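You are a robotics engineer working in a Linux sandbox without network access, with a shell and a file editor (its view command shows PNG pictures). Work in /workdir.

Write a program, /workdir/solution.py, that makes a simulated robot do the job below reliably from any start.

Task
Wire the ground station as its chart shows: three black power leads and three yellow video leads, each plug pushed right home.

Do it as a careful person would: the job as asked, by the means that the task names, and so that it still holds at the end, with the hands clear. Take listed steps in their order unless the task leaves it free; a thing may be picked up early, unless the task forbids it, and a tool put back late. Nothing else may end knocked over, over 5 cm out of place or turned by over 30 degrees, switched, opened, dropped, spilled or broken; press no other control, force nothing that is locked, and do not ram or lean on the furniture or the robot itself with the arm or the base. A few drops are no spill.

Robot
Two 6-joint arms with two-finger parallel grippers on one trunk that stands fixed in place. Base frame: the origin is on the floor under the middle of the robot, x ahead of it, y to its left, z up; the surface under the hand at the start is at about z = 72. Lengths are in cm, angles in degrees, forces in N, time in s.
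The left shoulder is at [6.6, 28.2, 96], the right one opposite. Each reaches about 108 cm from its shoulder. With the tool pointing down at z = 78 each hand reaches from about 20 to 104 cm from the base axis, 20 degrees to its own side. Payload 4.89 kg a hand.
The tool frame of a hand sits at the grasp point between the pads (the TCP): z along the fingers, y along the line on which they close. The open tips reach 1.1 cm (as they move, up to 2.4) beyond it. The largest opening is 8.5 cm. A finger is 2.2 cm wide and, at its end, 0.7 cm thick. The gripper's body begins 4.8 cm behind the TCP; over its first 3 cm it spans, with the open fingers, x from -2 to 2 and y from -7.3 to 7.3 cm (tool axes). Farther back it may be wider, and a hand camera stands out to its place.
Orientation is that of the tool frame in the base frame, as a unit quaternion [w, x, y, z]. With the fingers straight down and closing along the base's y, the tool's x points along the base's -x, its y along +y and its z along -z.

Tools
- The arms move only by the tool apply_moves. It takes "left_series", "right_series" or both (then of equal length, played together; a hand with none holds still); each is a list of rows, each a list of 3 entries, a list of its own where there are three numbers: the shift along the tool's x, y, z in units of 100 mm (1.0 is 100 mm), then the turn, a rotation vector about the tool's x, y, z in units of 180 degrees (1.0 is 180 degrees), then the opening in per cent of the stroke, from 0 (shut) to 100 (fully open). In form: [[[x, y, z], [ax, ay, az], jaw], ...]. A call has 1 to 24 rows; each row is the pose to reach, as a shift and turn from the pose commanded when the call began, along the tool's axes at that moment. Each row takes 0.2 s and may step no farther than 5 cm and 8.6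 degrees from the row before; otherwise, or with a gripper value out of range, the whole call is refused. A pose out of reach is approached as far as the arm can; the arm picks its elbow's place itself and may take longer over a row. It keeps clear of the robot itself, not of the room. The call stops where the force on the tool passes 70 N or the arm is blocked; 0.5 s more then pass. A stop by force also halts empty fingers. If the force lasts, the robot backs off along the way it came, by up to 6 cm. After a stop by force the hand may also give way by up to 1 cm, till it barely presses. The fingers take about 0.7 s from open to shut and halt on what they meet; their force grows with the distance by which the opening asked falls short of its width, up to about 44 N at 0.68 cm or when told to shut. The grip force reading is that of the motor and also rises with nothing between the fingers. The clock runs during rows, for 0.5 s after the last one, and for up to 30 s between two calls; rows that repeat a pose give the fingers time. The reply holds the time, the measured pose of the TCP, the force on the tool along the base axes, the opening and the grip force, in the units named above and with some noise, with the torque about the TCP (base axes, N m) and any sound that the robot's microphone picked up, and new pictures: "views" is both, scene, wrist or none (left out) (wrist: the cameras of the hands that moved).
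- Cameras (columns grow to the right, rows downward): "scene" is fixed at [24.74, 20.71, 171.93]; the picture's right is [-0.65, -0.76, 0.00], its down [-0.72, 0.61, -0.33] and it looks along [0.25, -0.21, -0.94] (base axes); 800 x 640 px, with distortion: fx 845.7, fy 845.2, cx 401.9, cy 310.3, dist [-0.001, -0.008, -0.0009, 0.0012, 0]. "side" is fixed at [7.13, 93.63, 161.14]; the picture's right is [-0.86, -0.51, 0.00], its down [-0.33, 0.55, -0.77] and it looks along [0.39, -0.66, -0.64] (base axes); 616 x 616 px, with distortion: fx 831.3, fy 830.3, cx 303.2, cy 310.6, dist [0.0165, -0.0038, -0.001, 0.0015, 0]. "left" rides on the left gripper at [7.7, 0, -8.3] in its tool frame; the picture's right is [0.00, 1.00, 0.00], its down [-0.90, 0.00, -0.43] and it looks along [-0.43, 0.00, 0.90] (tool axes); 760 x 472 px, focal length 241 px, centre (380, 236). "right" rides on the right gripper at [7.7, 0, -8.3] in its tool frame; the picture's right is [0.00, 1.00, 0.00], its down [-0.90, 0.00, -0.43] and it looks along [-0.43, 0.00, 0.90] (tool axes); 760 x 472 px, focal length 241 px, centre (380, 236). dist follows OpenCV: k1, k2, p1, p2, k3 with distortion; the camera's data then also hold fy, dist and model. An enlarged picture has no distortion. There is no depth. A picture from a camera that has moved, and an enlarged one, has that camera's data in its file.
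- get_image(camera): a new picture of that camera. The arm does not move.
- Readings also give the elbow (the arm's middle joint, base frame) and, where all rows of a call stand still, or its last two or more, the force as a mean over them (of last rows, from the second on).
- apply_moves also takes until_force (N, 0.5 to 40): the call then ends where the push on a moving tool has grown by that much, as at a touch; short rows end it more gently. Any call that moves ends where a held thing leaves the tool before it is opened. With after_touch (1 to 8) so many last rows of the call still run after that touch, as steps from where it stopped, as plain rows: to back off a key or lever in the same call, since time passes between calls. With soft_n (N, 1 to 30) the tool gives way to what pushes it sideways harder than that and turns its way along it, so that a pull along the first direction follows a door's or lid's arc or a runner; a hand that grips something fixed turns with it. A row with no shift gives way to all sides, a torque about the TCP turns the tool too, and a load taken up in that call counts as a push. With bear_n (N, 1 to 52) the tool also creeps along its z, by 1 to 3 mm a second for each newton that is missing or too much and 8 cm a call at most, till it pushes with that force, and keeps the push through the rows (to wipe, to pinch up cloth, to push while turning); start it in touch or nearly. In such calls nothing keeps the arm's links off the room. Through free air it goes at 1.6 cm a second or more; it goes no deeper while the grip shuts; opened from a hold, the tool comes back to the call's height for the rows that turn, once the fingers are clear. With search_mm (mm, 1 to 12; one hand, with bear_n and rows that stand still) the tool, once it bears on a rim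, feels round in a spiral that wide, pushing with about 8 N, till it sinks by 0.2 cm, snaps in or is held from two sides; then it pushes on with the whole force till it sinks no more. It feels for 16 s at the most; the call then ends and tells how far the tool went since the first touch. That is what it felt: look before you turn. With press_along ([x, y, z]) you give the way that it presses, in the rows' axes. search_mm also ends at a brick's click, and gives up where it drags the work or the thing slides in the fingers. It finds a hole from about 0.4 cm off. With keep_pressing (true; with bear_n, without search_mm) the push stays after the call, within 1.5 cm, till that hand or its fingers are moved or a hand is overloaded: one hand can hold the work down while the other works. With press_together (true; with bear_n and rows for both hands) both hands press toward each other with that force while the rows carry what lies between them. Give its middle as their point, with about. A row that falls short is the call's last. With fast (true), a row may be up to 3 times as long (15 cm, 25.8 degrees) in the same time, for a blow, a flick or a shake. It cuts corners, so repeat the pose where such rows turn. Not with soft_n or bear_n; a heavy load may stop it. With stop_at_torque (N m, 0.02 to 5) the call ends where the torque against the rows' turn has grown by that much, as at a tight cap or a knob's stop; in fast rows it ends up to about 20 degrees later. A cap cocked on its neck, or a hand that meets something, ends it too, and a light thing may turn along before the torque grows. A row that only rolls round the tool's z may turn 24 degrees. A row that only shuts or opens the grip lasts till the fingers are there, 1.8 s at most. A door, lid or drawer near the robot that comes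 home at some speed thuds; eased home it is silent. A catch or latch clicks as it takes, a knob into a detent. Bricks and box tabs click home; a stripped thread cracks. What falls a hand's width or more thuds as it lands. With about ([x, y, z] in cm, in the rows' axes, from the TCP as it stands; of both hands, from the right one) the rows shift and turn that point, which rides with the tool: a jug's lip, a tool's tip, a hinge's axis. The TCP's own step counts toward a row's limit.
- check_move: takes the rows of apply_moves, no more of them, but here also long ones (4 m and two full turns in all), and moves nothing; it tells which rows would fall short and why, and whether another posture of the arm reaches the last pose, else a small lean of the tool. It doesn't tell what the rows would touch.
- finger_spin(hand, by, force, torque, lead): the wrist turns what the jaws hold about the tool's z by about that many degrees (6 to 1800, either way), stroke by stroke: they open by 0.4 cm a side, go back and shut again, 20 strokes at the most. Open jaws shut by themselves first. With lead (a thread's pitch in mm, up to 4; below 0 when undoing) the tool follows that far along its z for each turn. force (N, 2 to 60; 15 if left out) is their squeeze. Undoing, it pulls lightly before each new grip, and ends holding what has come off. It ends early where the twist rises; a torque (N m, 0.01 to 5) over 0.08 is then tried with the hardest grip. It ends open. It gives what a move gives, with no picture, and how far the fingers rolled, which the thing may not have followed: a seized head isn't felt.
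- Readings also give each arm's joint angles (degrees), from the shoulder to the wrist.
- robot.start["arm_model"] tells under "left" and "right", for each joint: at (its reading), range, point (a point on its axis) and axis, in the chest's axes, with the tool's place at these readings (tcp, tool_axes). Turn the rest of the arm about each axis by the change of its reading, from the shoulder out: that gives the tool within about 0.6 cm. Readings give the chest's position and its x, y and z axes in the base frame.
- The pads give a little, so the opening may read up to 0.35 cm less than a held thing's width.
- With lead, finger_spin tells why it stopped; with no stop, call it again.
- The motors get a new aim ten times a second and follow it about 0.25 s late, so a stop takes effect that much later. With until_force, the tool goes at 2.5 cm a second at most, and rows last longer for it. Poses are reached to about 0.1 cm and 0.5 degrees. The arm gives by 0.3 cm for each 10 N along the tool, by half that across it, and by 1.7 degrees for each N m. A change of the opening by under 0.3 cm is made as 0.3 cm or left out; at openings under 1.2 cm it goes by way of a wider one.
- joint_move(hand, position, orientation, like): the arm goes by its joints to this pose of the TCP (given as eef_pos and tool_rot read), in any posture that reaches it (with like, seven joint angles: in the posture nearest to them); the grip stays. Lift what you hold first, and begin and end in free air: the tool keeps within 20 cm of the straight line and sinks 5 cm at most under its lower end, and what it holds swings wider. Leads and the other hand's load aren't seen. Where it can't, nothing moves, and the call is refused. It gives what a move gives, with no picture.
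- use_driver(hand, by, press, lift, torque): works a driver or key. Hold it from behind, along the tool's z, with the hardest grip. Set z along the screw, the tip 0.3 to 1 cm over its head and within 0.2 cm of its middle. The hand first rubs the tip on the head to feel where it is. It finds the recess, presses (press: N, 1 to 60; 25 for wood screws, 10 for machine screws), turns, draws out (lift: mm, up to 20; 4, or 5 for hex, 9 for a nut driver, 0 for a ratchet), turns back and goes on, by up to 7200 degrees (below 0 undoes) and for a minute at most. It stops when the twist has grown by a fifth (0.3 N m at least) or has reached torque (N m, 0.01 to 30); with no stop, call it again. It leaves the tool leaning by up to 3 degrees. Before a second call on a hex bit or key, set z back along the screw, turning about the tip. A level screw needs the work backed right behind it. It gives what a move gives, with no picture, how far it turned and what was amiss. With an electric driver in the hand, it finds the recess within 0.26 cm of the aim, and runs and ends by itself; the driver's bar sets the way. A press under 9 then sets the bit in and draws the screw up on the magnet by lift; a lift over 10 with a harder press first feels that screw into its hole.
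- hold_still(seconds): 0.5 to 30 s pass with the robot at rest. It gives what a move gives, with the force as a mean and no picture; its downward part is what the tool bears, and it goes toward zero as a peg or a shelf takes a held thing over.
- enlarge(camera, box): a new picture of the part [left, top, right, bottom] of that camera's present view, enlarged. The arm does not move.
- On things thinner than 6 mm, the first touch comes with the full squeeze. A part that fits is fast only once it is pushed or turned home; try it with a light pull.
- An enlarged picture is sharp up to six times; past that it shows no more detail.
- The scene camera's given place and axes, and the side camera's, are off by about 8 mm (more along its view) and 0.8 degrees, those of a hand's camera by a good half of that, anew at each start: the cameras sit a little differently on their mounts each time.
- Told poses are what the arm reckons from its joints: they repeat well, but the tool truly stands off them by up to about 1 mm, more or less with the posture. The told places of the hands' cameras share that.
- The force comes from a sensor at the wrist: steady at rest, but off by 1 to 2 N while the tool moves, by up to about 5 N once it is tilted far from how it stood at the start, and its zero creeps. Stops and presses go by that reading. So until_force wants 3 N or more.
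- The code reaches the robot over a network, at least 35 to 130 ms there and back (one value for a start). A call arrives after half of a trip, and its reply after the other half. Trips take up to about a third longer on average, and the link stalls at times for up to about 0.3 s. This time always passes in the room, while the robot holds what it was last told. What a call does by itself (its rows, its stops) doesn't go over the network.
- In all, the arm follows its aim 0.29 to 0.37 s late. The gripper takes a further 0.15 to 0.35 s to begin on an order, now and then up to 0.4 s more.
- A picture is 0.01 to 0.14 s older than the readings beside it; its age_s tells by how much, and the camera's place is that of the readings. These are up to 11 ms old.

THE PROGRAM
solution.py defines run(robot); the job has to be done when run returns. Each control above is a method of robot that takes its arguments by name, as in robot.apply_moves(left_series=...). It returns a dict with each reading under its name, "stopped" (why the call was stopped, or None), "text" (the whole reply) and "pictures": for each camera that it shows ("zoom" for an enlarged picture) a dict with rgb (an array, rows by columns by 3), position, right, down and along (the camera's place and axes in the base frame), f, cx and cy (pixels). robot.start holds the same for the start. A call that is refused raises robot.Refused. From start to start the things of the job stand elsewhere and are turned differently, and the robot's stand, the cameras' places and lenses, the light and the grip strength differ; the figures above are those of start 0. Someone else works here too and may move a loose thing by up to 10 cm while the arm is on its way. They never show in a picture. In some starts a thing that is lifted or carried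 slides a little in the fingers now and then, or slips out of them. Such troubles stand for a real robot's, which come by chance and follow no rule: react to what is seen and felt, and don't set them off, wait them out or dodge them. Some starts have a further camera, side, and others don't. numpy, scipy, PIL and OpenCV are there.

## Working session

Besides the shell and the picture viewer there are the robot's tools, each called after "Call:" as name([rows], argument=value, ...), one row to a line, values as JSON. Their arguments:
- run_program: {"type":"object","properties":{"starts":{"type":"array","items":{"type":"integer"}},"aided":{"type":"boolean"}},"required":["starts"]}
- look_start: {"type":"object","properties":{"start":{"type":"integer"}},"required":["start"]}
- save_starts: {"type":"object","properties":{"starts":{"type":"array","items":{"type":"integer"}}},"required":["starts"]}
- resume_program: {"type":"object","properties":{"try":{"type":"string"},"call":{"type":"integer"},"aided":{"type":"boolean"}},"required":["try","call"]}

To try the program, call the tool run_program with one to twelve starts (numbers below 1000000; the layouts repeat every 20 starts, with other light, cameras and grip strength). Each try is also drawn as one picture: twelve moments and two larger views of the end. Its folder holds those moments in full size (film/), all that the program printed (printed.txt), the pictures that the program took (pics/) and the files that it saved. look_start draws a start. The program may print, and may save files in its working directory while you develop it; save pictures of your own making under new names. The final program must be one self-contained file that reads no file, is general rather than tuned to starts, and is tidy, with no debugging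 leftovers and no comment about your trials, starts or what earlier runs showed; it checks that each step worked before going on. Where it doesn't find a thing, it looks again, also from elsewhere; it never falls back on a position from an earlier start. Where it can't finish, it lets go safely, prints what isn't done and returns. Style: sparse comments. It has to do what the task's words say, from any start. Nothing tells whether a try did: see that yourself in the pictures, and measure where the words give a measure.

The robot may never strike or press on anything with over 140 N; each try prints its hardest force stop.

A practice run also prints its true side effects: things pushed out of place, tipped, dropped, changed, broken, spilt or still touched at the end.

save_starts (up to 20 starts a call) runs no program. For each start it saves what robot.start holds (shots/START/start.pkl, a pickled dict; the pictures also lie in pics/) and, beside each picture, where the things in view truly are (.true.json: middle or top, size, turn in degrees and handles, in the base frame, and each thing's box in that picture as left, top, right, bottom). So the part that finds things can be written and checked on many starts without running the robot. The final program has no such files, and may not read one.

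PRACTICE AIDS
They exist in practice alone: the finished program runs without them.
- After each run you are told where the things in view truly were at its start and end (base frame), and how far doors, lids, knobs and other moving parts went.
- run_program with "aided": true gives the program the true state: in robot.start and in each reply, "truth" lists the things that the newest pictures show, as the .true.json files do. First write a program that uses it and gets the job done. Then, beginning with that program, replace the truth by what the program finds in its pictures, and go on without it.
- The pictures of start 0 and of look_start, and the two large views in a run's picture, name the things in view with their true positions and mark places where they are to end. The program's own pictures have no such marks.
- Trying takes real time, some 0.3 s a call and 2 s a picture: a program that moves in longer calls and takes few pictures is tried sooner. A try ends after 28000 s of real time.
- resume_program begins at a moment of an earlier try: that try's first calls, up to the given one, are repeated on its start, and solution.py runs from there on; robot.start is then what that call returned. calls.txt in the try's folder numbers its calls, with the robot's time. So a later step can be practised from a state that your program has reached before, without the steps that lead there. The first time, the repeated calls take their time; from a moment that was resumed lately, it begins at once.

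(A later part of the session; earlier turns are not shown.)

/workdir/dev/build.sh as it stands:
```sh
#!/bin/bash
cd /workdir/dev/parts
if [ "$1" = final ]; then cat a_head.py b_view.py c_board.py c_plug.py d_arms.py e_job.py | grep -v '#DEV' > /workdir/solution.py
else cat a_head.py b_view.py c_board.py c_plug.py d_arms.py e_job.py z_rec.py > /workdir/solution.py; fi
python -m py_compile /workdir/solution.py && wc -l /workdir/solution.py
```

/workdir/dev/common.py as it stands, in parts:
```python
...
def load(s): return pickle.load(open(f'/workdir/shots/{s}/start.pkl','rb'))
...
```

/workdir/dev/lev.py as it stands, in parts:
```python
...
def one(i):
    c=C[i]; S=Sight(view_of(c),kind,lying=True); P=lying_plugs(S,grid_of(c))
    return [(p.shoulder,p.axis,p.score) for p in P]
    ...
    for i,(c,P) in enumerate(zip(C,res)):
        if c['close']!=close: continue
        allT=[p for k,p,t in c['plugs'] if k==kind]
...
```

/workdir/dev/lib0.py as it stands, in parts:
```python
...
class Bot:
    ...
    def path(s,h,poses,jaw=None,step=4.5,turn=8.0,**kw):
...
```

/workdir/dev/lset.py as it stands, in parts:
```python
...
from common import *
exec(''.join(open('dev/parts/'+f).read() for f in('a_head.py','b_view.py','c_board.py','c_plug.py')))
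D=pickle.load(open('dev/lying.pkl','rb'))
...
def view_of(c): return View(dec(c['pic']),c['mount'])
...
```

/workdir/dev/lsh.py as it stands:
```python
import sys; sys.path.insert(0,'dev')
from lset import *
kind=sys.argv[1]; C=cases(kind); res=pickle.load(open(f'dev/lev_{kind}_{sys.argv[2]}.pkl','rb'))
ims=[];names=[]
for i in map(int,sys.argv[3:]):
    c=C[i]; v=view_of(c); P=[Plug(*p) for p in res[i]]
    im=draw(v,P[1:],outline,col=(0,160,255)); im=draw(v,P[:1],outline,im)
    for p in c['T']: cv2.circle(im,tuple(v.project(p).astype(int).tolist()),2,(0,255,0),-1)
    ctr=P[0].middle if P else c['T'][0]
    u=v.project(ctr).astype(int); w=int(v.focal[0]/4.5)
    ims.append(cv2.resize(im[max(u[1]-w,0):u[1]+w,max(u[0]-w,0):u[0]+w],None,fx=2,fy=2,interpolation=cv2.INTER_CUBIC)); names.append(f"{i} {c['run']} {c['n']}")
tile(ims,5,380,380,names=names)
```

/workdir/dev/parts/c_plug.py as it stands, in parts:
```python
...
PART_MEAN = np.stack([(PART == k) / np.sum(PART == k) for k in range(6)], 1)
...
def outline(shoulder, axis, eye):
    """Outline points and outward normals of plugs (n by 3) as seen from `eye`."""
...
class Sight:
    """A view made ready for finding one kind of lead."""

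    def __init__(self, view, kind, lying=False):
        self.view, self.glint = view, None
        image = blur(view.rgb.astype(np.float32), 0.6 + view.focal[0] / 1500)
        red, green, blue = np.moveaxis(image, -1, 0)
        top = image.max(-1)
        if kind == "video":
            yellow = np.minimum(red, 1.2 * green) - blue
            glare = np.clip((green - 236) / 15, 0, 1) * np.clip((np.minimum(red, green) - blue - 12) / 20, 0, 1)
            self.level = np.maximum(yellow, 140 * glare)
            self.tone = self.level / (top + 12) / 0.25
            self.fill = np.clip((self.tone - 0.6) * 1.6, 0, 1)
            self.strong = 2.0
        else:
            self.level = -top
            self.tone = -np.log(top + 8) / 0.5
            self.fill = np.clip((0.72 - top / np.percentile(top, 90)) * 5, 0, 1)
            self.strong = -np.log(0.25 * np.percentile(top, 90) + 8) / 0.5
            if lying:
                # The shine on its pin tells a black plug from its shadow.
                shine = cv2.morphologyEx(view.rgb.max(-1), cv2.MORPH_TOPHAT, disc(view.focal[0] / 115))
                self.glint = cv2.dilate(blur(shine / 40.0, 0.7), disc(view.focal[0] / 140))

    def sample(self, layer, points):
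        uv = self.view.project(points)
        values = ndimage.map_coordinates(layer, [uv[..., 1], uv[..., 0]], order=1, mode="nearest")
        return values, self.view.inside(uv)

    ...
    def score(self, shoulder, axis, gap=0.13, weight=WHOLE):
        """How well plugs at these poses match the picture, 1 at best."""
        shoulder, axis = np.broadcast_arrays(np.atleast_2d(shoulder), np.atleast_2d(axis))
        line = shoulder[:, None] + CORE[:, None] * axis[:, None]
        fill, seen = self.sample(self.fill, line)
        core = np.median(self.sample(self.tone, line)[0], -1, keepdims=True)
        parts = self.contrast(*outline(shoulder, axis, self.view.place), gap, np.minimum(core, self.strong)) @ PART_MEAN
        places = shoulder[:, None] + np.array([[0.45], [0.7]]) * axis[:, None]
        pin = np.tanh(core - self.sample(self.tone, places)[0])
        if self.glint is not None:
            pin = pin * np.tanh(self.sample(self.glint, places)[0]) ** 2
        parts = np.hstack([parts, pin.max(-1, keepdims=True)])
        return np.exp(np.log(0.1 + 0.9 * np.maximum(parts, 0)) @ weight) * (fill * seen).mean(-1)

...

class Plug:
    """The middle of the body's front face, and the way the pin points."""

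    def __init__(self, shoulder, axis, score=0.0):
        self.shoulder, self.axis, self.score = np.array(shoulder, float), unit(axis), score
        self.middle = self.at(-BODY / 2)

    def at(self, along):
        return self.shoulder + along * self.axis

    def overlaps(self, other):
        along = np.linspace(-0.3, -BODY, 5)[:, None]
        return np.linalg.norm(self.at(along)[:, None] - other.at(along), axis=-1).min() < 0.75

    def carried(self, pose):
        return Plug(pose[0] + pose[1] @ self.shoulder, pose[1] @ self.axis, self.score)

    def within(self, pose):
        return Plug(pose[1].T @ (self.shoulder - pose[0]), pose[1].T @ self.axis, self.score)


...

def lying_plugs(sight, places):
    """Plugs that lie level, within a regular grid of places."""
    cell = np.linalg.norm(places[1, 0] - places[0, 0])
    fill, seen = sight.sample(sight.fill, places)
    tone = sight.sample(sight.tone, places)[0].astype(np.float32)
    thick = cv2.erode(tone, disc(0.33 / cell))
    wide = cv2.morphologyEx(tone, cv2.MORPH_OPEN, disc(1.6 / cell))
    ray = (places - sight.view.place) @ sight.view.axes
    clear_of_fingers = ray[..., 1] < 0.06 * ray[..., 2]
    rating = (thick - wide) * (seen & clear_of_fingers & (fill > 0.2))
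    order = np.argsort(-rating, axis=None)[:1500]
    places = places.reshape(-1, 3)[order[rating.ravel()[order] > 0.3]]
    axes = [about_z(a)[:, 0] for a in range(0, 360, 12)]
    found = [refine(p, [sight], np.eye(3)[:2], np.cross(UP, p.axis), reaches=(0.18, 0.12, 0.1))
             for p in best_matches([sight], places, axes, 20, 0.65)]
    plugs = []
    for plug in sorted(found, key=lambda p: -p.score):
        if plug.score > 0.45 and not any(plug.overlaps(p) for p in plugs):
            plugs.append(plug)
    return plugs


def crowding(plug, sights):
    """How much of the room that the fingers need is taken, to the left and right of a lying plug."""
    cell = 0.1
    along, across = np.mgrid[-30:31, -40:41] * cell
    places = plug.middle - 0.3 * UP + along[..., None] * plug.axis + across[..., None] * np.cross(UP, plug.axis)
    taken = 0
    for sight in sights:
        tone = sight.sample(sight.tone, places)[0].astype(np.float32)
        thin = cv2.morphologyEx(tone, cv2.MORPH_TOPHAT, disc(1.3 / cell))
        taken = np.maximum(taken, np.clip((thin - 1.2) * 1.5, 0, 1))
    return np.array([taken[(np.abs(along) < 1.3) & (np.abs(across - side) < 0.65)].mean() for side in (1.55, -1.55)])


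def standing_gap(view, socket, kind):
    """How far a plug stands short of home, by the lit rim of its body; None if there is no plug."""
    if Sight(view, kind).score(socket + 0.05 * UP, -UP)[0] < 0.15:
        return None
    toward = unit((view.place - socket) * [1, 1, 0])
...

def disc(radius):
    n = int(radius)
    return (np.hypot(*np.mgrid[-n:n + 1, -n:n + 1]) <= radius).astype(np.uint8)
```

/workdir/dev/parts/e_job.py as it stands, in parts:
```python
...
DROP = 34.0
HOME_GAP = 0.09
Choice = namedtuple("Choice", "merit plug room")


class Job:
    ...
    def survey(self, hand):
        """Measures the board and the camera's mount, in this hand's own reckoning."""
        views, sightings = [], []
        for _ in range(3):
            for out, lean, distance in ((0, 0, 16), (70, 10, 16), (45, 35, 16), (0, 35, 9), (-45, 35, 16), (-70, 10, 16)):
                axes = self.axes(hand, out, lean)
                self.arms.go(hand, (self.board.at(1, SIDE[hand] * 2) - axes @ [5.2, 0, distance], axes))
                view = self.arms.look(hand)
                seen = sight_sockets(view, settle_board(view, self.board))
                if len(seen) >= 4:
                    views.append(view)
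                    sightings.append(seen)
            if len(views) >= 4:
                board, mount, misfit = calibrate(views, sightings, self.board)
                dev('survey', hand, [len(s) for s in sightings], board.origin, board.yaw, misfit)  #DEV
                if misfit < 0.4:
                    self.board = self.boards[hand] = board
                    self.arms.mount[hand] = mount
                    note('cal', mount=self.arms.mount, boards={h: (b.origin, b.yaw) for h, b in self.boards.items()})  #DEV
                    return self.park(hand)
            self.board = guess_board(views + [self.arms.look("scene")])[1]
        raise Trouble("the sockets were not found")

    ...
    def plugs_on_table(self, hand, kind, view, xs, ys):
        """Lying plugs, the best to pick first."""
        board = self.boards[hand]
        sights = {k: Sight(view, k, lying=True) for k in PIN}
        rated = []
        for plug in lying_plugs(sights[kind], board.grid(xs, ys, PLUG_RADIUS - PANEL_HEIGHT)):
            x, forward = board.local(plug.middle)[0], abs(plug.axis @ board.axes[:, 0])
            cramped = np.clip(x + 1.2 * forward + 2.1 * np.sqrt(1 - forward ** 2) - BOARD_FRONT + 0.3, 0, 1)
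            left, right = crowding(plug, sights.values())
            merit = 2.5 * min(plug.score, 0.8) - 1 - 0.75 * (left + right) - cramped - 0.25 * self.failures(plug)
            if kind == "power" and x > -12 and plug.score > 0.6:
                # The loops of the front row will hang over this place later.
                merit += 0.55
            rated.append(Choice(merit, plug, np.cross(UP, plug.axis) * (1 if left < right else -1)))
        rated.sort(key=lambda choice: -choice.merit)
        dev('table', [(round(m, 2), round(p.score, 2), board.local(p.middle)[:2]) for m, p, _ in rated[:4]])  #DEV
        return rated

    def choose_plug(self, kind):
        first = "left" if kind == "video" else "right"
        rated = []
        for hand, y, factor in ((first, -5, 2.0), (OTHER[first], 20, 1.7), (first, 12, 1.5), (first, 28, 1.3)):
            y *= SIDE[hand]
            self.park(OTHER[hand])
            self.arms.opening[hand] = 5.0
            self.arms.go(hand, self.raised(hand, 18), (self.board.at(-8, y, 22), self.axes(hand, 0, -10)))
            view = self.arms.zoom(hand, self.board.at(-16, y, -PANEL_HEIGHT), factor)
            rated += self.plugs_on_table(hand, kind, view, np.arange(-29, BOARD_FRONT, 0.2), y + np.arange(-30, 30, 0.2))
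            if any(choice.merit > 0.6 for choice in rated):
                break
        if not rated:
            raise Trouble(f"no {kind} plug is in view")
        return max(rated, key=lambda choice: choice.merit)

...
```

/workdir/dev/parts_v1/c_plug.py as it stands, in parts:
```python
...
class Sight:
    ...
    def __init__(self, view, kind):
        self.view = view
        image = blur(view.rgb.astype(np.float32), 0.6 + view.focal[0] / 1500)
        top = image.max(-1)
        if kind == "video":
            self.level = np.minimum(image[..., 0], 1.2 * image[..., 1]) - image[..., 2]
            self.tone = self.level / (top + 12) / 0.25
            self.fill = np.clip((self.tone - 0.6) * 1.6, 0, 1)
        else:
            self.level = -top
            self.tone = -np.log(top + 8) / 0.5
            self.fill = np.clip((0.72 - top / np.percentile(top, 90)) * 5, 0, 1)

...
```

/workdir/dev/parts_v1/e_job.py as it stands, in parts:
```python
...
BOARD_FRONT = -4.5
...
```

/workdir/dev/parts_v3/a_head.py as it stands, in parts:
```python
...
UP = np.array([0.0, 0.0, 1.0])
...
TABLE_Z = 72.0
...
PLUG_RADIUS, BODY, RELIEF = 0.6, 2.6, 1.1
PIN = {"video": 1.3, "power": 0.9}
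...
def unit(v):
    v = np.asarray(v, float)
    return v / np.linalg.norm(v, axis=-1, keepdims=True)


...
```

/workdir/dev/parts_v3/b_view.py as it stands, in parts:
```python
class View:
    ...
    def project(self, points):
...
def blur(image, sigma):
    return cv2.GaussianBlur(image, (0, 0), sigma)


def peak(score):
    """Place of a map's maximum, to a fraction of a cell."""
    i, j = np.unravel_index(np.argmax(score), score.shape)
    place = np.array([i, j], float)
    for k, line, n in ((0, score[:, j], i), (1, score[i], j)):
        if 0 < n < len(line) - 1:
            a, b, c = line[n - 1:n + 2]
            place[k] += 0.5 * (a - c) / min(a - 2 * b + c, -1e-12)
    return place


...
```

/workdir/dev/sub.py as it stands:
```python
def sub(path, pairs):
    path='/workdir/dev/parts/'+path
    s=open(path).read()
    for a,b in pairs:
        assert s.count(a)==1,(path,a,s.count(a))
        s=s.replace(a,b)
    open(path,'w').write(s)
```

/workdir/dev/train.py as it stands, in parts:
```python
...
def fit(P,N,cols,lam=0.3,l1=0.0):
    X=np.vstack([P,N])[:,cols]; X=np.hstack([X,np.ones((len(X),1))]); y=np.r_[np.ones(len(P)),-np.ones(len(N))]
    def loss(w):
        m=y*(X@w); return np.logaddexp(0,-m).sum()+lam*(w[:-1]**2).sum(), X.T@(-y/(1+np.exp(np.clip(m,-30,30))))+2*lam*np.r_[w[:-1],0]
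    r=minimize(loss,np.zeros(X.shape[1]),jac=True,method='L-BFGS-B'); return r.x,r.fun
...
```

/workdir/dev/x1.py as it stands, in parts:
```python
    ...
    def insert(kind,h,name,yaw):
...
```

```bash
cd /workdir; cat > dev/sel.py <<'E'
import sys; sys.path.insert(0,'dev')
from train import *
P,N,names,w,res=pickle.load(open('dev/train.pkl','rb'))
X=np.vstack([P,N]); f=dict(zip(names,X.T))
for k in [k[:-3] for k in names if k.endswith('_lo')]: f[k]=(f[k+'_lo']+f[k+'_hi'])/2
names=[k for k in f if not k.endswith(('_lo','_hi'))]
X=np.stack([f[k] for k in names],1); s=np.vstack([P,N])@w[:-1]+w[-1]
Pn=X[:len(P)]; Nn=X[len(P):][s[len(P):]>-12]; print(len(Nn))
cols=[]
for it in range(13):
    r=[(fit(Pn,Nn,cols+[j],0.1)[1],j) for j in range(len(names)) if j not in cols]; l,j=min(r); cols.append(j)
    print(names[j],round(l,1),fit(Pn,Nn,cols,0.1)[0].round(1).tolist(),flush=True)
E
OMP_NUM_THREADS=1 timeout 570 python dev/sel.py
```

```text
12333
ln_flank 2003.6 [21.1, -13.5]
pin_min 1093.6 [21.0, 13.8, -23.8]
ln_rear 580.9 [13.7, 12.5, 9.2, -19.8]
ln_tip 400.4 [15.3, 11.3, 10.0, 6.0, -19.9]
body_var 294.3 [12.8, 10.6, 8.6, 5.9, -6.7, -15.6]
cord_dark 245.4 [12.8, 9.4, 10.1, 5.5, -6.5, 5.3, -20.8]
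ln_front 220.1 [14.0, 8.9, 9.5, 5.2, -4.5, 5.7, 3.9, -22.1]
pin_glint 194.3 [11.4, 7.6, 9.4, 4.4, -4.0, 5.8, 4.4, 4.3, -23.6]
ln_pin 175.5 [9.1, 6.6, 8.7, 4.5, -3.6, 5.4, 7.0, 4.2, 4.4, -22.5]
sg_front 160.7 [8.7, 6.5, 8.1, 4.2, -3.1, 5.4, 5.9, 4.7, 4.8, 2.9, -23.9]
neck_dark 156.1 [8.6, 6.1, 8.4, 4.1, -3.0, 4.0, 5.9, 4.7, 4.6, 2.8, 3.6, -26.1]
pin_abs 152.5 [8.6, 4.7, 8.5, 4.2, -3.0, 4.0, 5.8, 3.8, 4.8, 3.0, 3.8, 2.6, -24.3]
sg_rear 150.0 [7.8, 4.9, 8.0, 4.1, -3.0, 3.9, 6.0, 4.0, 4.9, 3.0, 3.9, 2.5, 1.2, -24.6]
```

```bash
cd /workdir; time OMP_NUM_THREADS=1 python dev/lev.py video old
```

```text
232 97
time 29.55405282974243
wide top 118/135 recall 394/402 false 232 true [0.55 0.68 0.83 0.9  0.97] false [0.84 0.93 0.96 0.97]
  bad [4, 6, 8, 9, 10, 12, 13, 42, 43, 68, 134, 139, 151, 179, 184, 211, 216]
close top 95/97 recall 188/191 false 5 true [0.61 0.78 0.92 0.97 0.99] false [0.7  0.96 0.99 0.99]
  bad [11, 176]
real	0m30.311s
user	0m56.832s
sys	0m0.144s
```

```bash
cd /workdir; python dev/lsh.py video old 4 6 8 12 42 43 68 134 139 151 179 184 211 11 176
```

```text
(no output)
```

View /workdir/dev/m0.png

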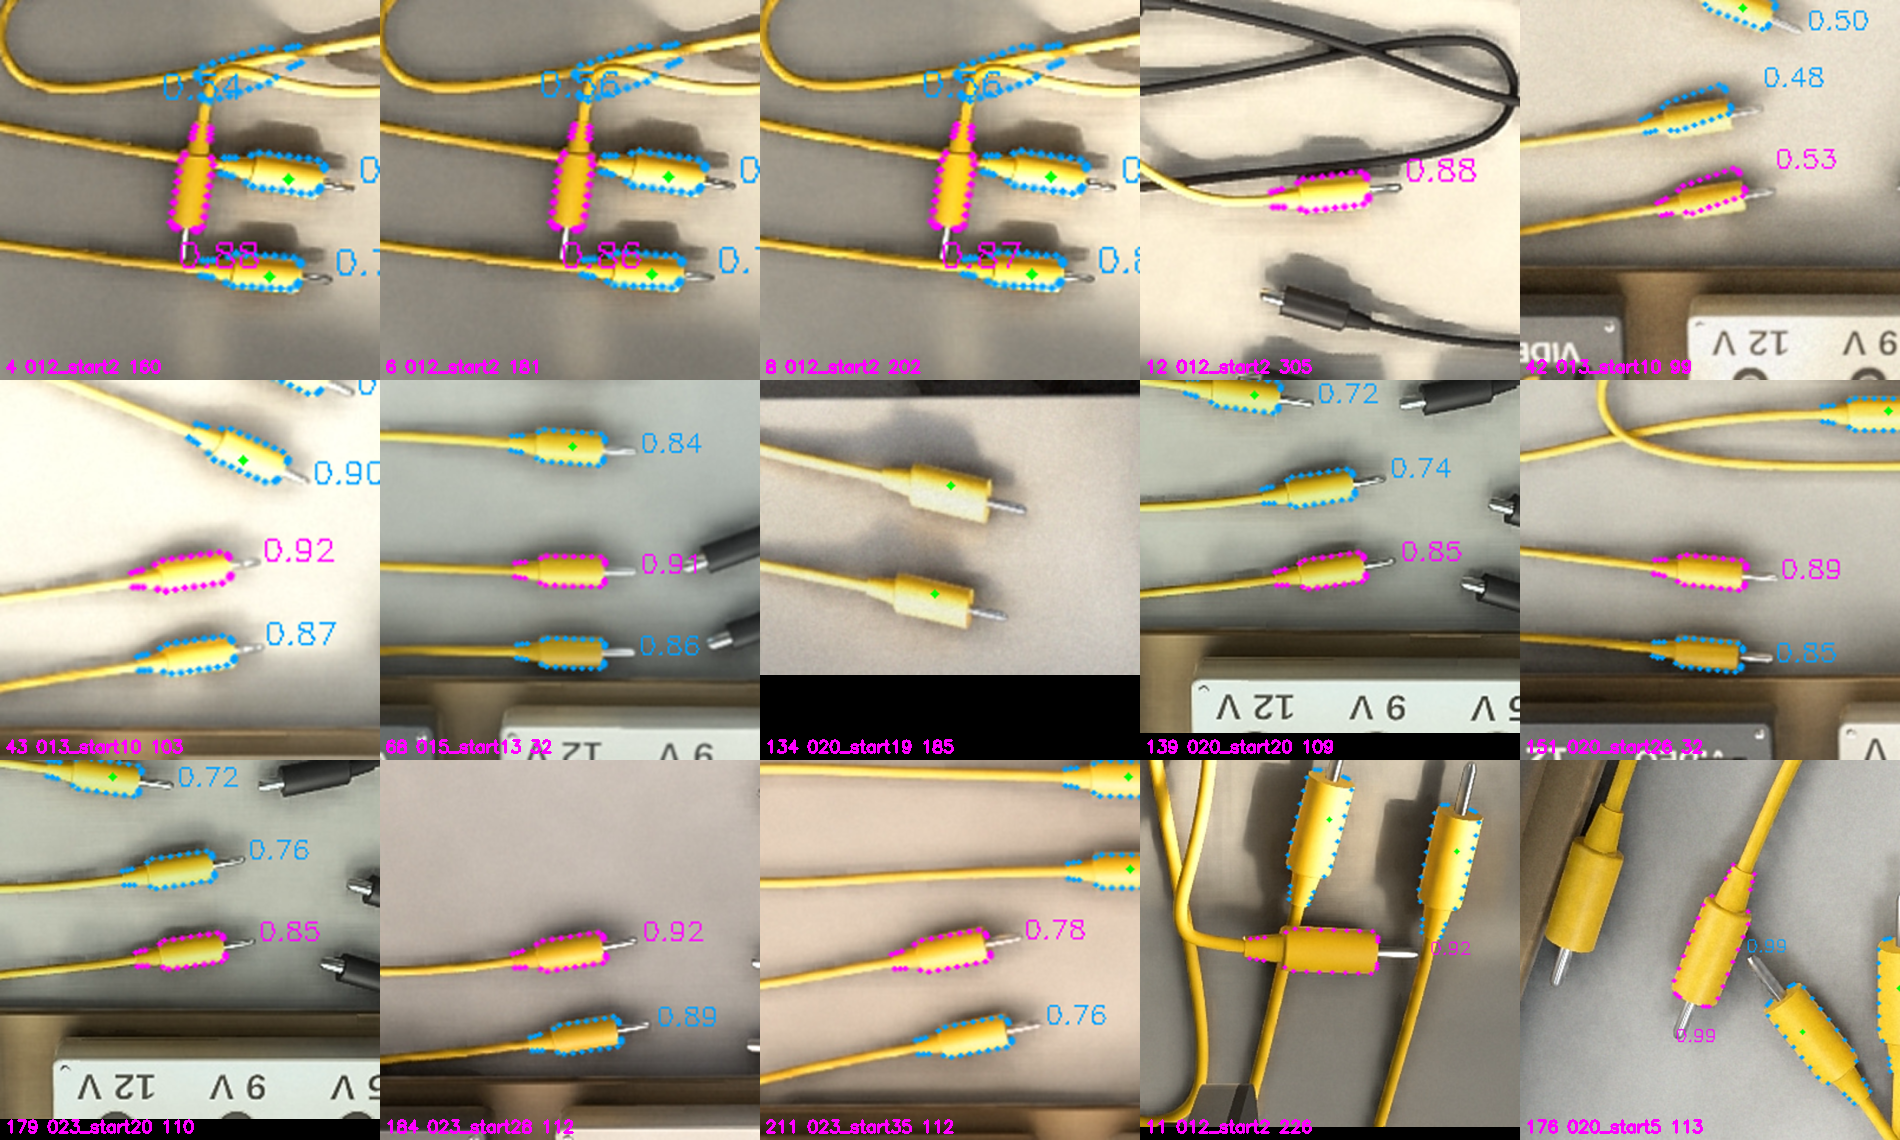

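```bash
cd /workdir/dev; cp -r parts parts_v4; cat > /tmp/ed.py <<'E'
import sys; sys.path.insert(0,'.')
from sub import sub
s=open('parts/c_plug.py').read()
a=s.index('def lying_plugs'); b=s.index('def crowding')
s=s[:a]+'''def lying_plugs(sight, places):
    """Plugs that lie level, within a regular grid of places."""
    cell = np.linalg.norm(places[1, 0] - places[0, 0])
    fill, seen = sight.sample(sight.fill, places)
    tone = sight.sample(sight.tone, places)[0].astype(np.float32)
    thick = cv2.erode(tone, disc(0.33 / cell)) - cv2.morphologyEx(tone, cv2.MORPH_OPEN, disc(1.6 / cell))
    ray = (places - sight.view.place) @ sight.view.axes
    clear_of_fingers = ray[..., 1] < 0.06 * ray[..., 2]
    likely = seen & clear_of_fingers & (fill > 0.2) & (thick > 0.3)
    if not likely.any():
        return []
    across = np.angle(line_field(tone, 0.4 / cell, 0.5 / cell, 0.1)[likely])[:, None] / 2
    axes = unit(np.cos(across) * (places[0, 1] - places[0, 0]) - np.sin(across) * (places[1, 0] - places[0, 0]))
    middles, axes = np.vstack([places[likely]] * 2), np.vstack([axes, -axes])
    scores = sight.score(middles + axes * BODY / 2, axes)
    found = []
    while len(found) < 24 and scores.max() > -np.inf:
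        i = np.argmax(scores)
        found.append(climb(sight, middles[i], axes[i]))
        scores[(np.linalg.norm(middles - middles[i], axis=1) < 0.55) & (axes @ axes[i] > 0)] = -np.inf
    plugs = []
    for plug in sorted(found, key=lambda p: -p.score):
        if plug.score > 0.45 and not any(plug.overlaps(p) for p in plugs):
            plugs.append(plug)
    return plugs


def climb(sight, middle, axis):
    """Shifts and turns a lying plug to where it matches best."""
    ahead, aside, swing = np.mgrid[-1:2, -1:2, -1:2].reshape(3, -1, 1)
    for step in (0.14, 0.1, 0.06, 0.04):
        side = np.cross(UP, axis)
        middles, axes = middle + step * (ahead * axis + aside * side), unit(axis + 0.8 * step * swing * side)
        scores = sight.score(middles + axes * BODY / 2, axes)
        middle, axis = middles[np.argmax(scores)], axes[np.argmax(scores)]
    return Plug(middle + axis * BODY / 2, axis, scores.max())


'''+s[b:]
s=s.replace('''class Plug:
''','''class ShadowSight(Sight):
    """Knows black plugs on the table by their edges and pins, as their shadows are as dark as they are."""

    def __init__(self, view):
        super().__init__(view, "power")
        scale = view.focal[0] * view.axes[2, 2] / (TABLE_Z + PLUG_RADIUS - view.place[2])
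        top = view.rgb.max(-1)
        self.light = blur(np.log(top + 12.0), max(0.7, 0.03 * scale))
        self.lines = line_field(self.light, 0.2 * scale, 0.07 * scale, 0.6 / scale)
        self.bright = cv2.dilate(self.light, disc(0.15 * scale))
        self.dark = np.clip(np.percentile(self.light, 90) - cv2.erode(self.light, disc(0.15 * scale)), 0, 1.2)
        shine = cv2.morphologyEx(top, cv2.MORPH_TOPHAT, disc(view.focal[0] / 115))
        self.glint = np.tanh(cv2.dilate(blur(shine / 40.0, 0.7), disc(view.focal[0] / 140)))

    def edge(self, points, normals):
        """How clearly there are sharp edges at these points, from -1 (crosswise) to 1."""
        way = unit(self.view.project(points + 0.1 * normals) - self.view.project(points)) @ [1, -1j]
        return (self.sample(self.lines, points)[0] * way ** 2).real

    def score(self, shoulder, axis):
        across = unit(np.cross(axis, self.view.place - shoulder))[:, None]

        def at(along, aside=0.0):
            along, aside = (v.reshape(-1, 1) for v in np.meshgrid(along, aside))
            return shoulder[:, None] + along * axis[:, None] + aside * across

        def read(layer, points):
            return self.sample(layer, points)[0]

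        points, normals = outline(shoulder, axis, self.view.place)
        edges = self.edge(points, normals)
        step = np.tanh(2 * (read(self.light, points + 0.13 * normals) - read(self.light, points - 0.13 * normals)))
        body = read(self.light, at(np.linspace(-0.45, -2.2, 5), [-0.35, 0, 0.35])).reshape(-1, 3, 5)
        pin = read(self.bright, at([0.3, 0.55, 0.75])).min(1)
        return (edges @ PART_MEAN @ [0.27, 0.27, 0.0, 0.0, 0.37, 0.5]
                + 0.18 * step @ PART_MEAN[:, 4]
                + 0.3 * self.edge(at([0.25, 0.45, 0.65], [-0.26, 0.26]), across).mean(1)
                + 0.26 * self.edge(at([PIN["power"]]), axis[:, None])[:, 0]
                + 0.4 * np.tanh(1.2 * (pin - np.median(body, (1, 2))))
                + 0.3 * read(self.glint, at([0.45, 0.7])).max(1)
                + 0.34 * read(self.dark, at([-4.0, -4.4])).min(1)
                - 0.2 * np.tanh(4 * body.std(2).mean(1)) - 1.0)


class Plug:
''')
open('parts/c_plug.py','w').write(s)
sub('c_plug.py',[('''kind, lying=False):
        self.view, self.glint = view, None
''','''kind):
        self.view = view
'''),('''            if lying:
                # The shine on its pin tells a black plug from its shadow.
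                shine = cv2.morphologyEx(view.rgb.max(-1), cv2.MORPH_TOPHAT, disc(view.focal[0] / 115))
                self.glint = cv2.dilate(blur(shine / 40.0, 0.7), disc(view.focal[0] / 140))
''',''),('''        if self.glint is not None:
            pin = pin * np.tanh(self.sample(self.glint, places)[0]) ** 2
''',''),('''def disc(radius):
    n = int(radius)
    return (np.hypot(*np.mgrid[-n:n + 1, -n:n + 1]) <= radius).astype(np.uint8)

''' if False else '''def disc(radius):
    n = int(radius)
    return (np.hypot(*np.mgrid[-n:n + 1, -n:n + 1]) <= radius).astype(np.uint8)
''','')])
sub('b_view.py',[('''def peak(score):''','''def disc(radius):
    n = int(radius)
    return (np.hypot(*np.mgrid[-n:n + 1, -n:n + 1]) <= radius).astype(np.uint8)


def line_field(image, coarsest, spread, faint):
    """Sharp edges as complex numbers at twice their normals' angle, so that light and dark sides count alike."""
    down, right = np.gradient(image - blur(image, coarsest))
    slope = right + 1j * down
    lines = slope ** 2 / (np.abs(slope) ** 2 + faint ** 2)
    return blur(lines.real, spread) + 1j * blur(lines.imag, spread)


def peak(score):''')])
sub('e_job.py',[('''{k: Sight(view, k, lying=True) for k in PIN}''','''{"video": Sight(view, "video"), "power": ShadowSight(view)}''')])
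E
python /tmp/ed.py; cd ..; python - <<'E'
s=open('dev/lev.py').read()
s=s.replace("S=Sight(view_of(c),kind,lying=True)","S=ShadowSight(view_of(c)) if kind=='power' else Sight(view_of(c),kind)")
s=s.replace("if c['close']!=close: continue","if c['close']!=close or min(p[2] for p in c['T'])<70: continue")
open('dev/lev.py','w').write(s)
E
export OMP_NUM_THREADS=1; python dev/lev.py power new; python dev/lev.py video new
```

```text
501 145
time 70.84034967422485
wide top 53/343 recall 67/1520 false 0 true [0.46 0.5  0.67 0.85 1.09] false [0. 0. 0. 0.]
  bad [0, 1, 2, 3, 4, 5, 6, 7, 8, 9, 10, 11, 12, 14, 16, 17, 18, 19, 20, 21, 22, 36, 37, 38, 39, 40, 41, 43, 45, 47, 49, 51, 52, 53, 54, 56, 58, 60, 61, 62, 63, 64, 66, 68, 70, 71, 72, 73, 75, 79, 80, 81, 82, 86, 88, 89, 104, 105, 106, 107, 109, 111, 119, 122, 124, 126, 127, 128, 129, 131, 133, 135, 136, 137, 138, 140, 142, 144, 145, 146, 147, 149, 151, 152, 153, 155, 157, 158, 159, 160, 162, 164, 166, 167, 168, 169, 170, 171, 172, 173, 175, 177, 178, 179, 181, 182, 183, 184, 186, 188, 190, 191, 192, 193, 195, 197, 199, 200, 201, 202, 204, 206, 208, 209, 210, 211, 213, 215, 217, 218, 219, 220, 222, 224, 226, 227, 228, 229, 235, 236, 237, 238, 240, 242, 244, 245, 246, 247, 249, 251, 253, 254, 255, 256, 257, 259, 261, 263, 264, 265, 266, 268, 270, 272, 273, 274, 275, 279, 281, 282, 283, 284, 286, 288, 290, 291, 292, 293, 295, 297, 298, 299, 301, 302, 303, 304, 306, 308, 310, 311, 312, 313, 315, 317, 319, 320, 321, 322, 324, 326, 328, 329, 330, 331, 333, 335, 337, 338, 339, 340, 342, 348, 350, 352, 353, 354, 355, 357, 359, 361, 362, 363, 364, 366, 368, 369, 371, 372, 373, 374, 376, 378, 379, 380, 382, 383, 384, 385, 387, 389, 391, 408, 409, 416, 418, 419, 420, 421, 423, 425, 427, 428, 429, 430, 432, 434, 435, 436, 438, 440, 441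, 442, 443, 444, 446, 447, 448, 449, 456, 457, 458, 459, 461, 463, 465, 466, 467, 468, 470, 472, 473, 474, 476, 477, 478, 479, 481, 483, 491, 493]
close top 17/145 recall 18/281 false 0 true [0.46 0.47 0.66 0.74 1.08] false [0. 0. 0. 0.]
  bad [13, 15, 42, 44, 46, 48, 50, 55, 57, 59, 65, 67, 69, 74, 76, 78, 83, 85, 87, 108, 110, 112, 123, 125, 130, 132, 134, 139, 141, 143, 148, 150, 154, 156, 161, 163, 165, 174, 176, 180, 185, 187, 189, 194, 196, 198, 203, 205, 207, 212, 214, 216, 221, 223, 225, 230, 232, 234, 239, 241, 243, 248, 250, 252, 258, 260, 262, 267, 269, 271, 276, 278, 280, 285, 287, 289, 294, 300, 305, 307, 309, 314, 316, 318, 323, 325, 327, 332, 334, 336, 341, 343, 349, 351, 356, 358, 360, 365, 367, 370, 375, 377, 381, 386, 388, 390, 392, 413, 422, 424, 426, 431, 433, 437, 439, 445, 450, 454, 460, 462, 464, 469, 471, 475, 480, 482, 484, 490]
232 97
time 10.723600387573242
wide top 21/135 recall 28/402 false 112 true [0.49 0.57 0.64 0.92 0.97] false [0.52 0.59 0.74 0.75]
  bad [0, 1, 2, 3, 4, 5, 6, 7, 8, 9, 10, 12, 13, 14, 16, 18, 20, 22, 24, 30, 34, 36, 38, 40, 42, 43, 44, 46, 48, 50, 52, 53, 55, 60, 62, 64, 66, 68, 69, 71, 73, 74, 78, 80, 81, 83, 85, 94, 96, 98, 100, 101, 103, 105, 107, 108, 110, 112, 118, 120, 121, 123, 127, 129, 131, 132, 134, 135, 137, 139, 141, 143, 144, 151, 152, 154, 156, 158, 159, 161, 165, 169, 171, 173, 175, 177, 179, 180, 182, 184, 185, 187, 189, 190, 192, 194, 199, 201, 203, 205, 207, 209, 211, 212, 214, 216, 218, 220, 222, 223, 225, 227, 229, 230]
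close top 6/97 recall 6/191 false 20 true [0.97 0.97 0.98 0.98 0.99] false [0.57 0.61 0.65 0.65]
  bad [11, 15, 17, 19, 21, 23, 25, 31, 33, 35, 37, 39, 41, 45, 47, 49, 51, 54, 56, 61, 63, 65, 67, 70, 72, 75, 77, 79, 82, 84, 86, 88, 95, 97, 99, 102, 104, 106, 109, 111, 113, 115, 119, 122, 124, 126, 128, 130, 133, 136, 138, 140, 142, 145, 147, 153, 155, 157, 160, 162, 164, 166, 168, 170, 172, 174, 176, 178, 181, 183, 186, 188, 191, 193, 195, 198, 200, 202, 204, 206, 208, 210, 213, 215, 217, 219, 221, 224, 226, 228, 231]
```

```bash
cd /workdir/dev; python - <<'E'
from sub import sub
sub('c_plug.py',[("np.cos(across) * (places[0, 1] - places[0, 0]) - np.sin(across) * (places[1, 0] - places[0, 0])","np.cos(across) * (places[1, 0] - places[0, 0]) - np.sin(across) * (places[0, 1] - places[0, 0])")])
E
cd ..; export OMP_NUM_THREADS=1; python dev/lev.py power new | cut -c1-400; python dev/lev.py video new | cut -c1-400
```

```text
501 145
time 65.79587745666504
wide top 343/343 recall 1477/1520 false 4 true [0.61 0.71 0.9  0.99 1.12] false [0.5  0.56 0.58 0.58]
  bad []
close top 145/145 recall 280/281 false 0 true [0.65 0.76 0.93 1.   1.1 ] false [0. 0. 0. 0.]
  bad []
232 97
time 11.678370714187622
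wide top 112/135 recall 397/402 false 238 true [0.64 0.75 0.85 0.91 0.97] false [0.86 0.94 0.96 0.97]
  bad [2, 3, 4, 5, 6, 7, 8, 9, 10, 12, 13, 42, 43, 46, 68, 112, 139, 151, 179, 184, 211, 214, 216]
close top 95/97 recall 191/191 false 4 true [0.67 0.84 0.92 0.97 0.99] false [0.81 0.97 0.99 0.99]
  bad [11, 176]
```

```bash
cd /workdir; python dev/lsh.py video new 2 3 5 46 112 214 42 134 11 176; cp dev/m0.png dev/m1.png; python dev/lsh.py power new 8 14 152 297 394 397 435 446 472 486 498 400 404 487 490
```

```text
(no output)
```

View /workdir/dev/m0.png

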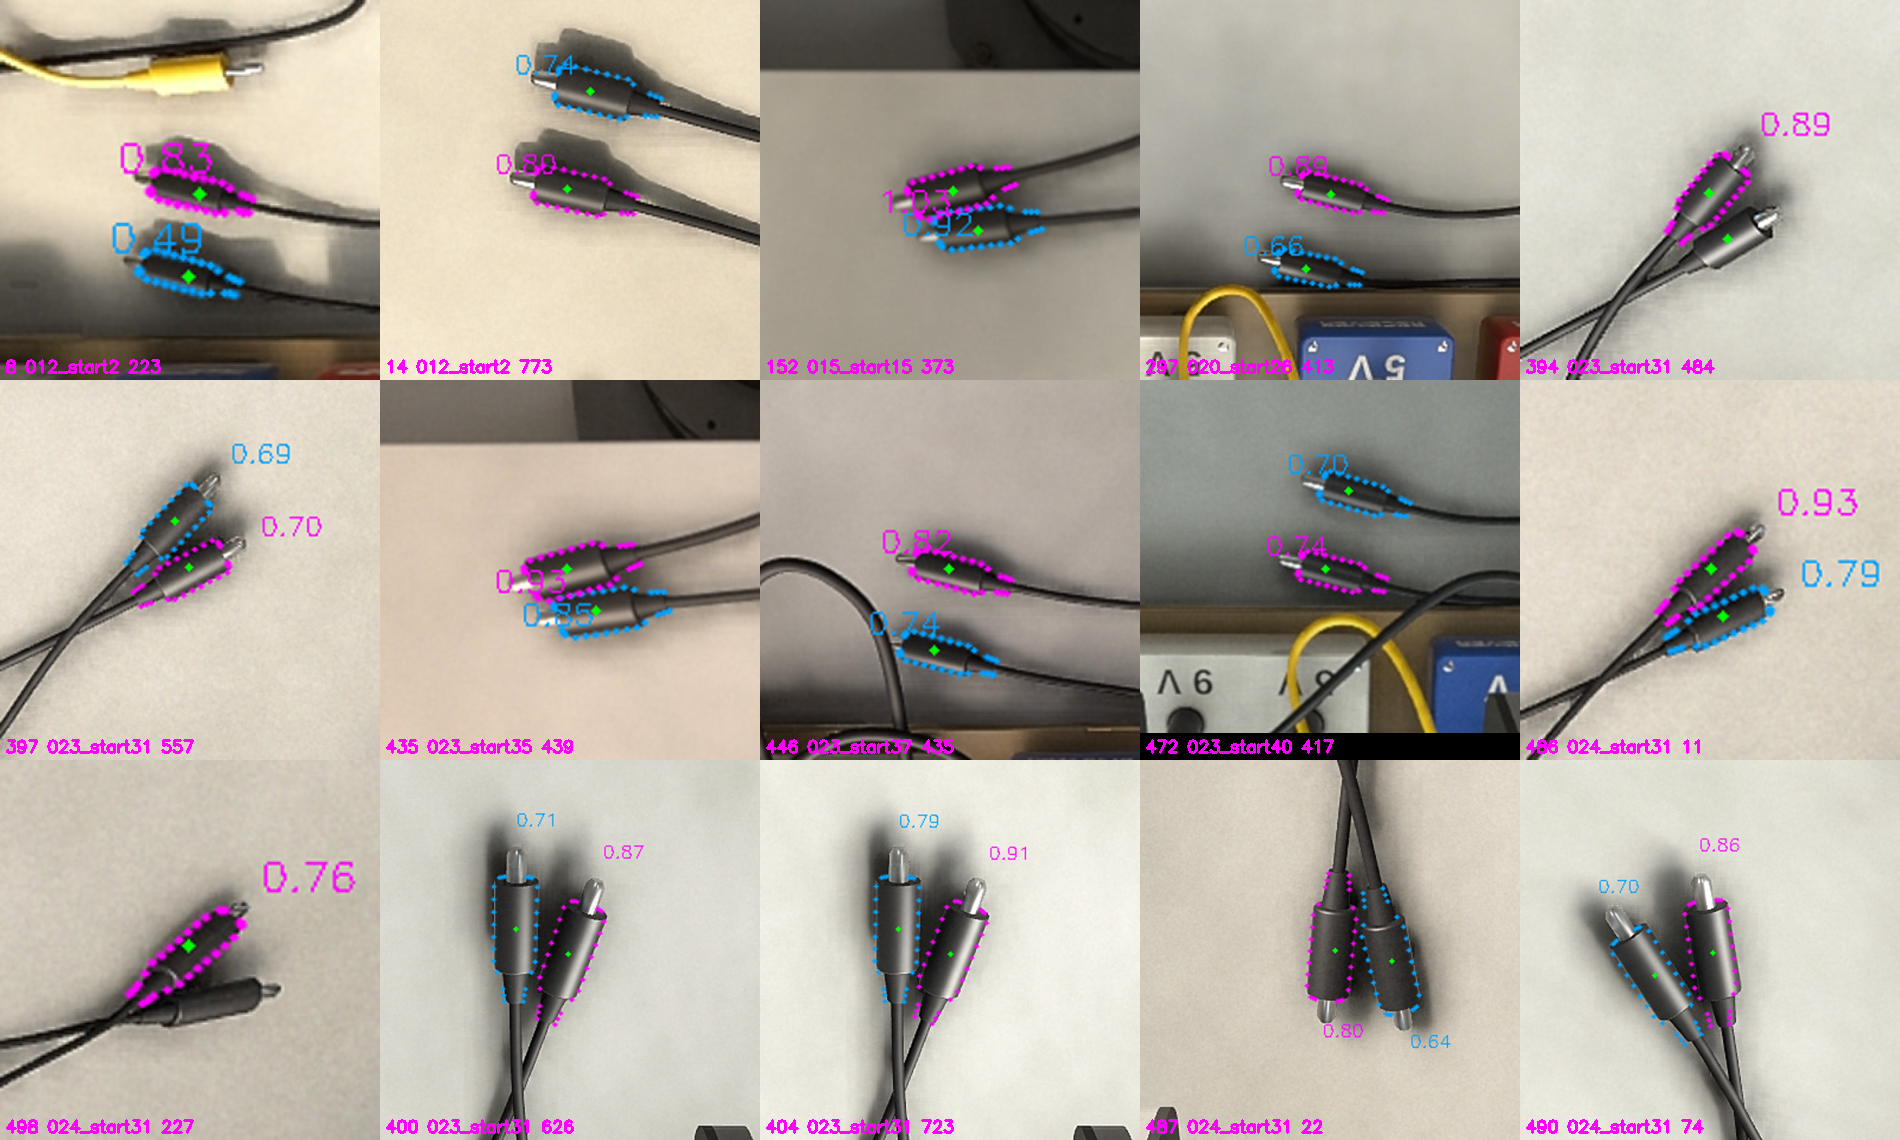

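View /workdir/dev/m1.png

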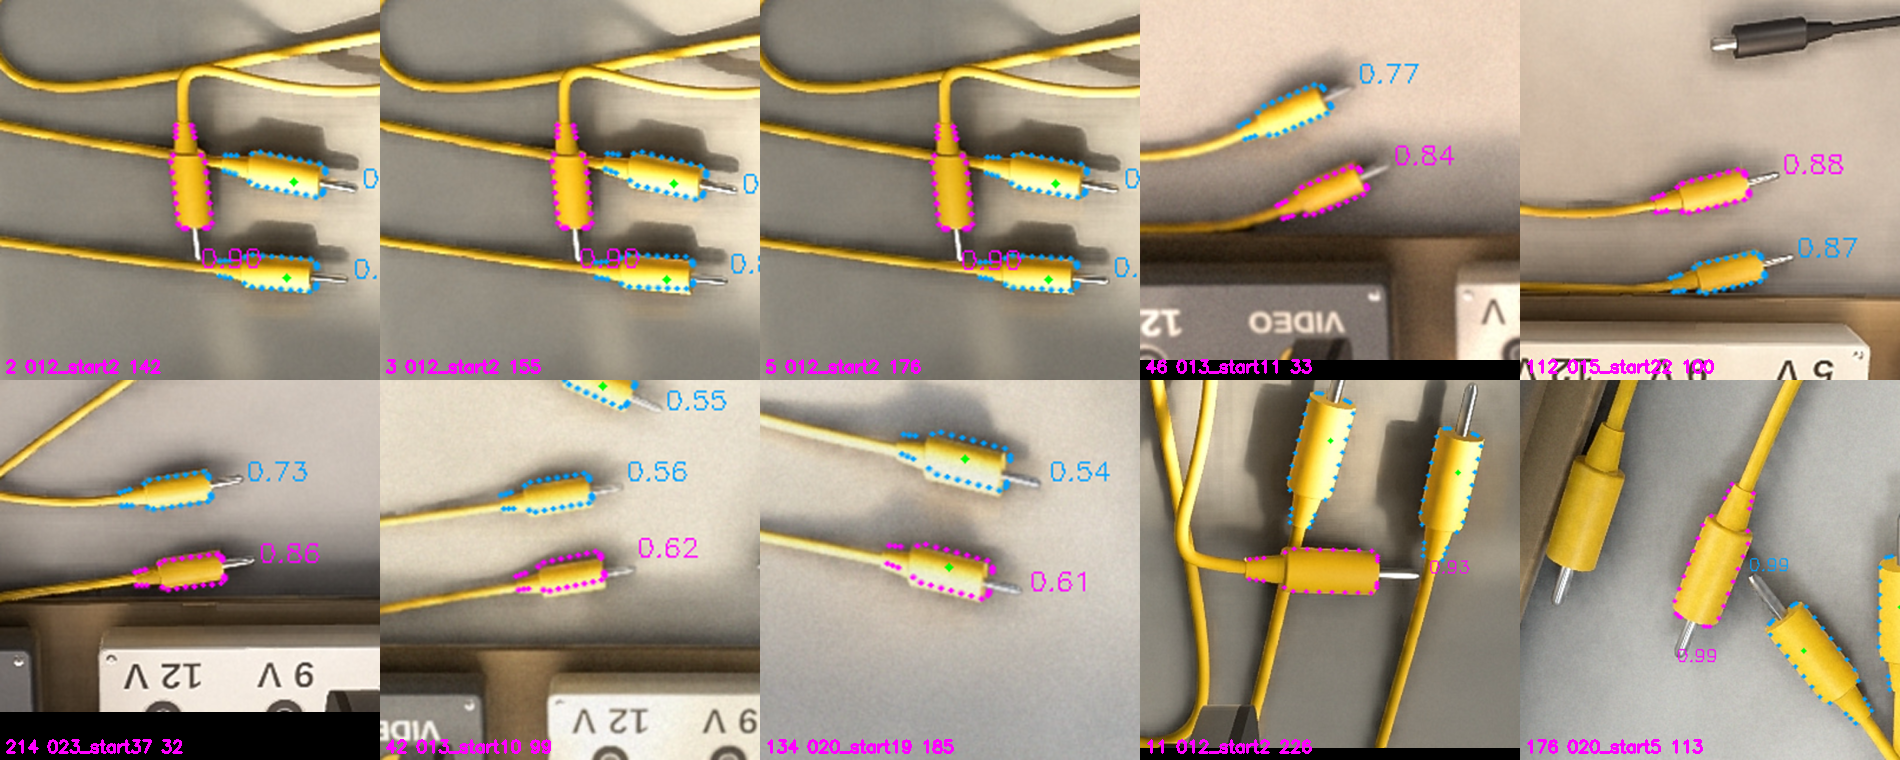

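```bash
cd /workdir/dev; python - <<'E'
import re
for f in ('a_head','b_view','c_board','c_plug','d_arms','e_job'):
    s=open(f'parts/{f}.py').read().strip('\n')
    open(f'parts/{f}.py','w').write(('' if f=='a_head' else '\n\n')+s+'\n')
E
cd ..; dev/build.sh final; python - <<'E'
import re,ast,collections
s=open('solution.py').read(); t=ast.parse(s)
words=collections.Counter(re.findall(r'[A-Za-z_]\w*',s))
defs=[n.name for n in ast.walk(t) if isinstance(n,(ast.FunctionDef,ast.ClassDef))]+[n.id for n in ast.walk(t) if isinstance(n,ast.Name) and isinstance(n.ctx,ast.Store)]+[n.attr for n in ast.walk(t) if isinstance(n,ast.Attribute) and isinstance(n.ctx,ast.Store)]
print('used once:',[d for d in set(defs) if words[d]<2])
for fn in ast.walk(t):
    if isinstance(fn,ast.FunctionDef):
        st={n.id for n in ast.walk(fn) if isinstance(n,ast.Name) and isinstance(n.ctx,ast.Store)}|{a.arg for a in fn.args.args}
        ld={n.id for n in ast.walk(fn) if isinstance(n,ast.Name) and isinstance(n.ctx,ast.Load)}
        if st-ld-{'_','self'}: print(fn.name,st-ld-{'_','self'})
print('long',[i+1 for i,l in enumerate(s.split('\n')) if len(l)>120]); print('\n\n\n\n' in s, re.findall(r'\b(dev|note|Rec)\(',s))
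E
dev/build.sh
```

```text
1247 /workdir/solution.py
used once: ['run']
long [820, 866]
False []
1298 /workdir/solution.py
```

```bash
cd /workdir/dev; python - <<'E'
from sub import sub
sub('e_job.py',[('''            for out, lean, distance in ((0, 0, 16), (70, 10, 16), (45, 35, 16), (0, 35, 9), (-45, 35, 16), (-70, 10, 16)):
''','''            for out, lean, distance in SURVEY:
'''),('''HOME_GAP = 0.09
''','''HOME_GAP = 0.09
SURVEY = ((0, 0, 16), (70, 10, 16), (45, 35, 16), (0, 35, 9), (-45, 35, 16), (-70, 10, 16))
'''),('''            rated += self.plugs_on_table(hand, kind, view, np.arange(-29, BOARD_FRONT, 0.2), y + np.arange(-30, 30, 0.2))
''','''            xs, ys = np.arange(-29, BOARD_FRONT, 0.2), y + np.arange(-30, 30, 0.2)
            rated += self.plugs_on_table(hand, kind, view, xs, ys)
''')])
E
cd ..; dev/build.sh; cp -r dev/parts dev/parts_v5
```

```text
1300 /workdir/solution.py
```

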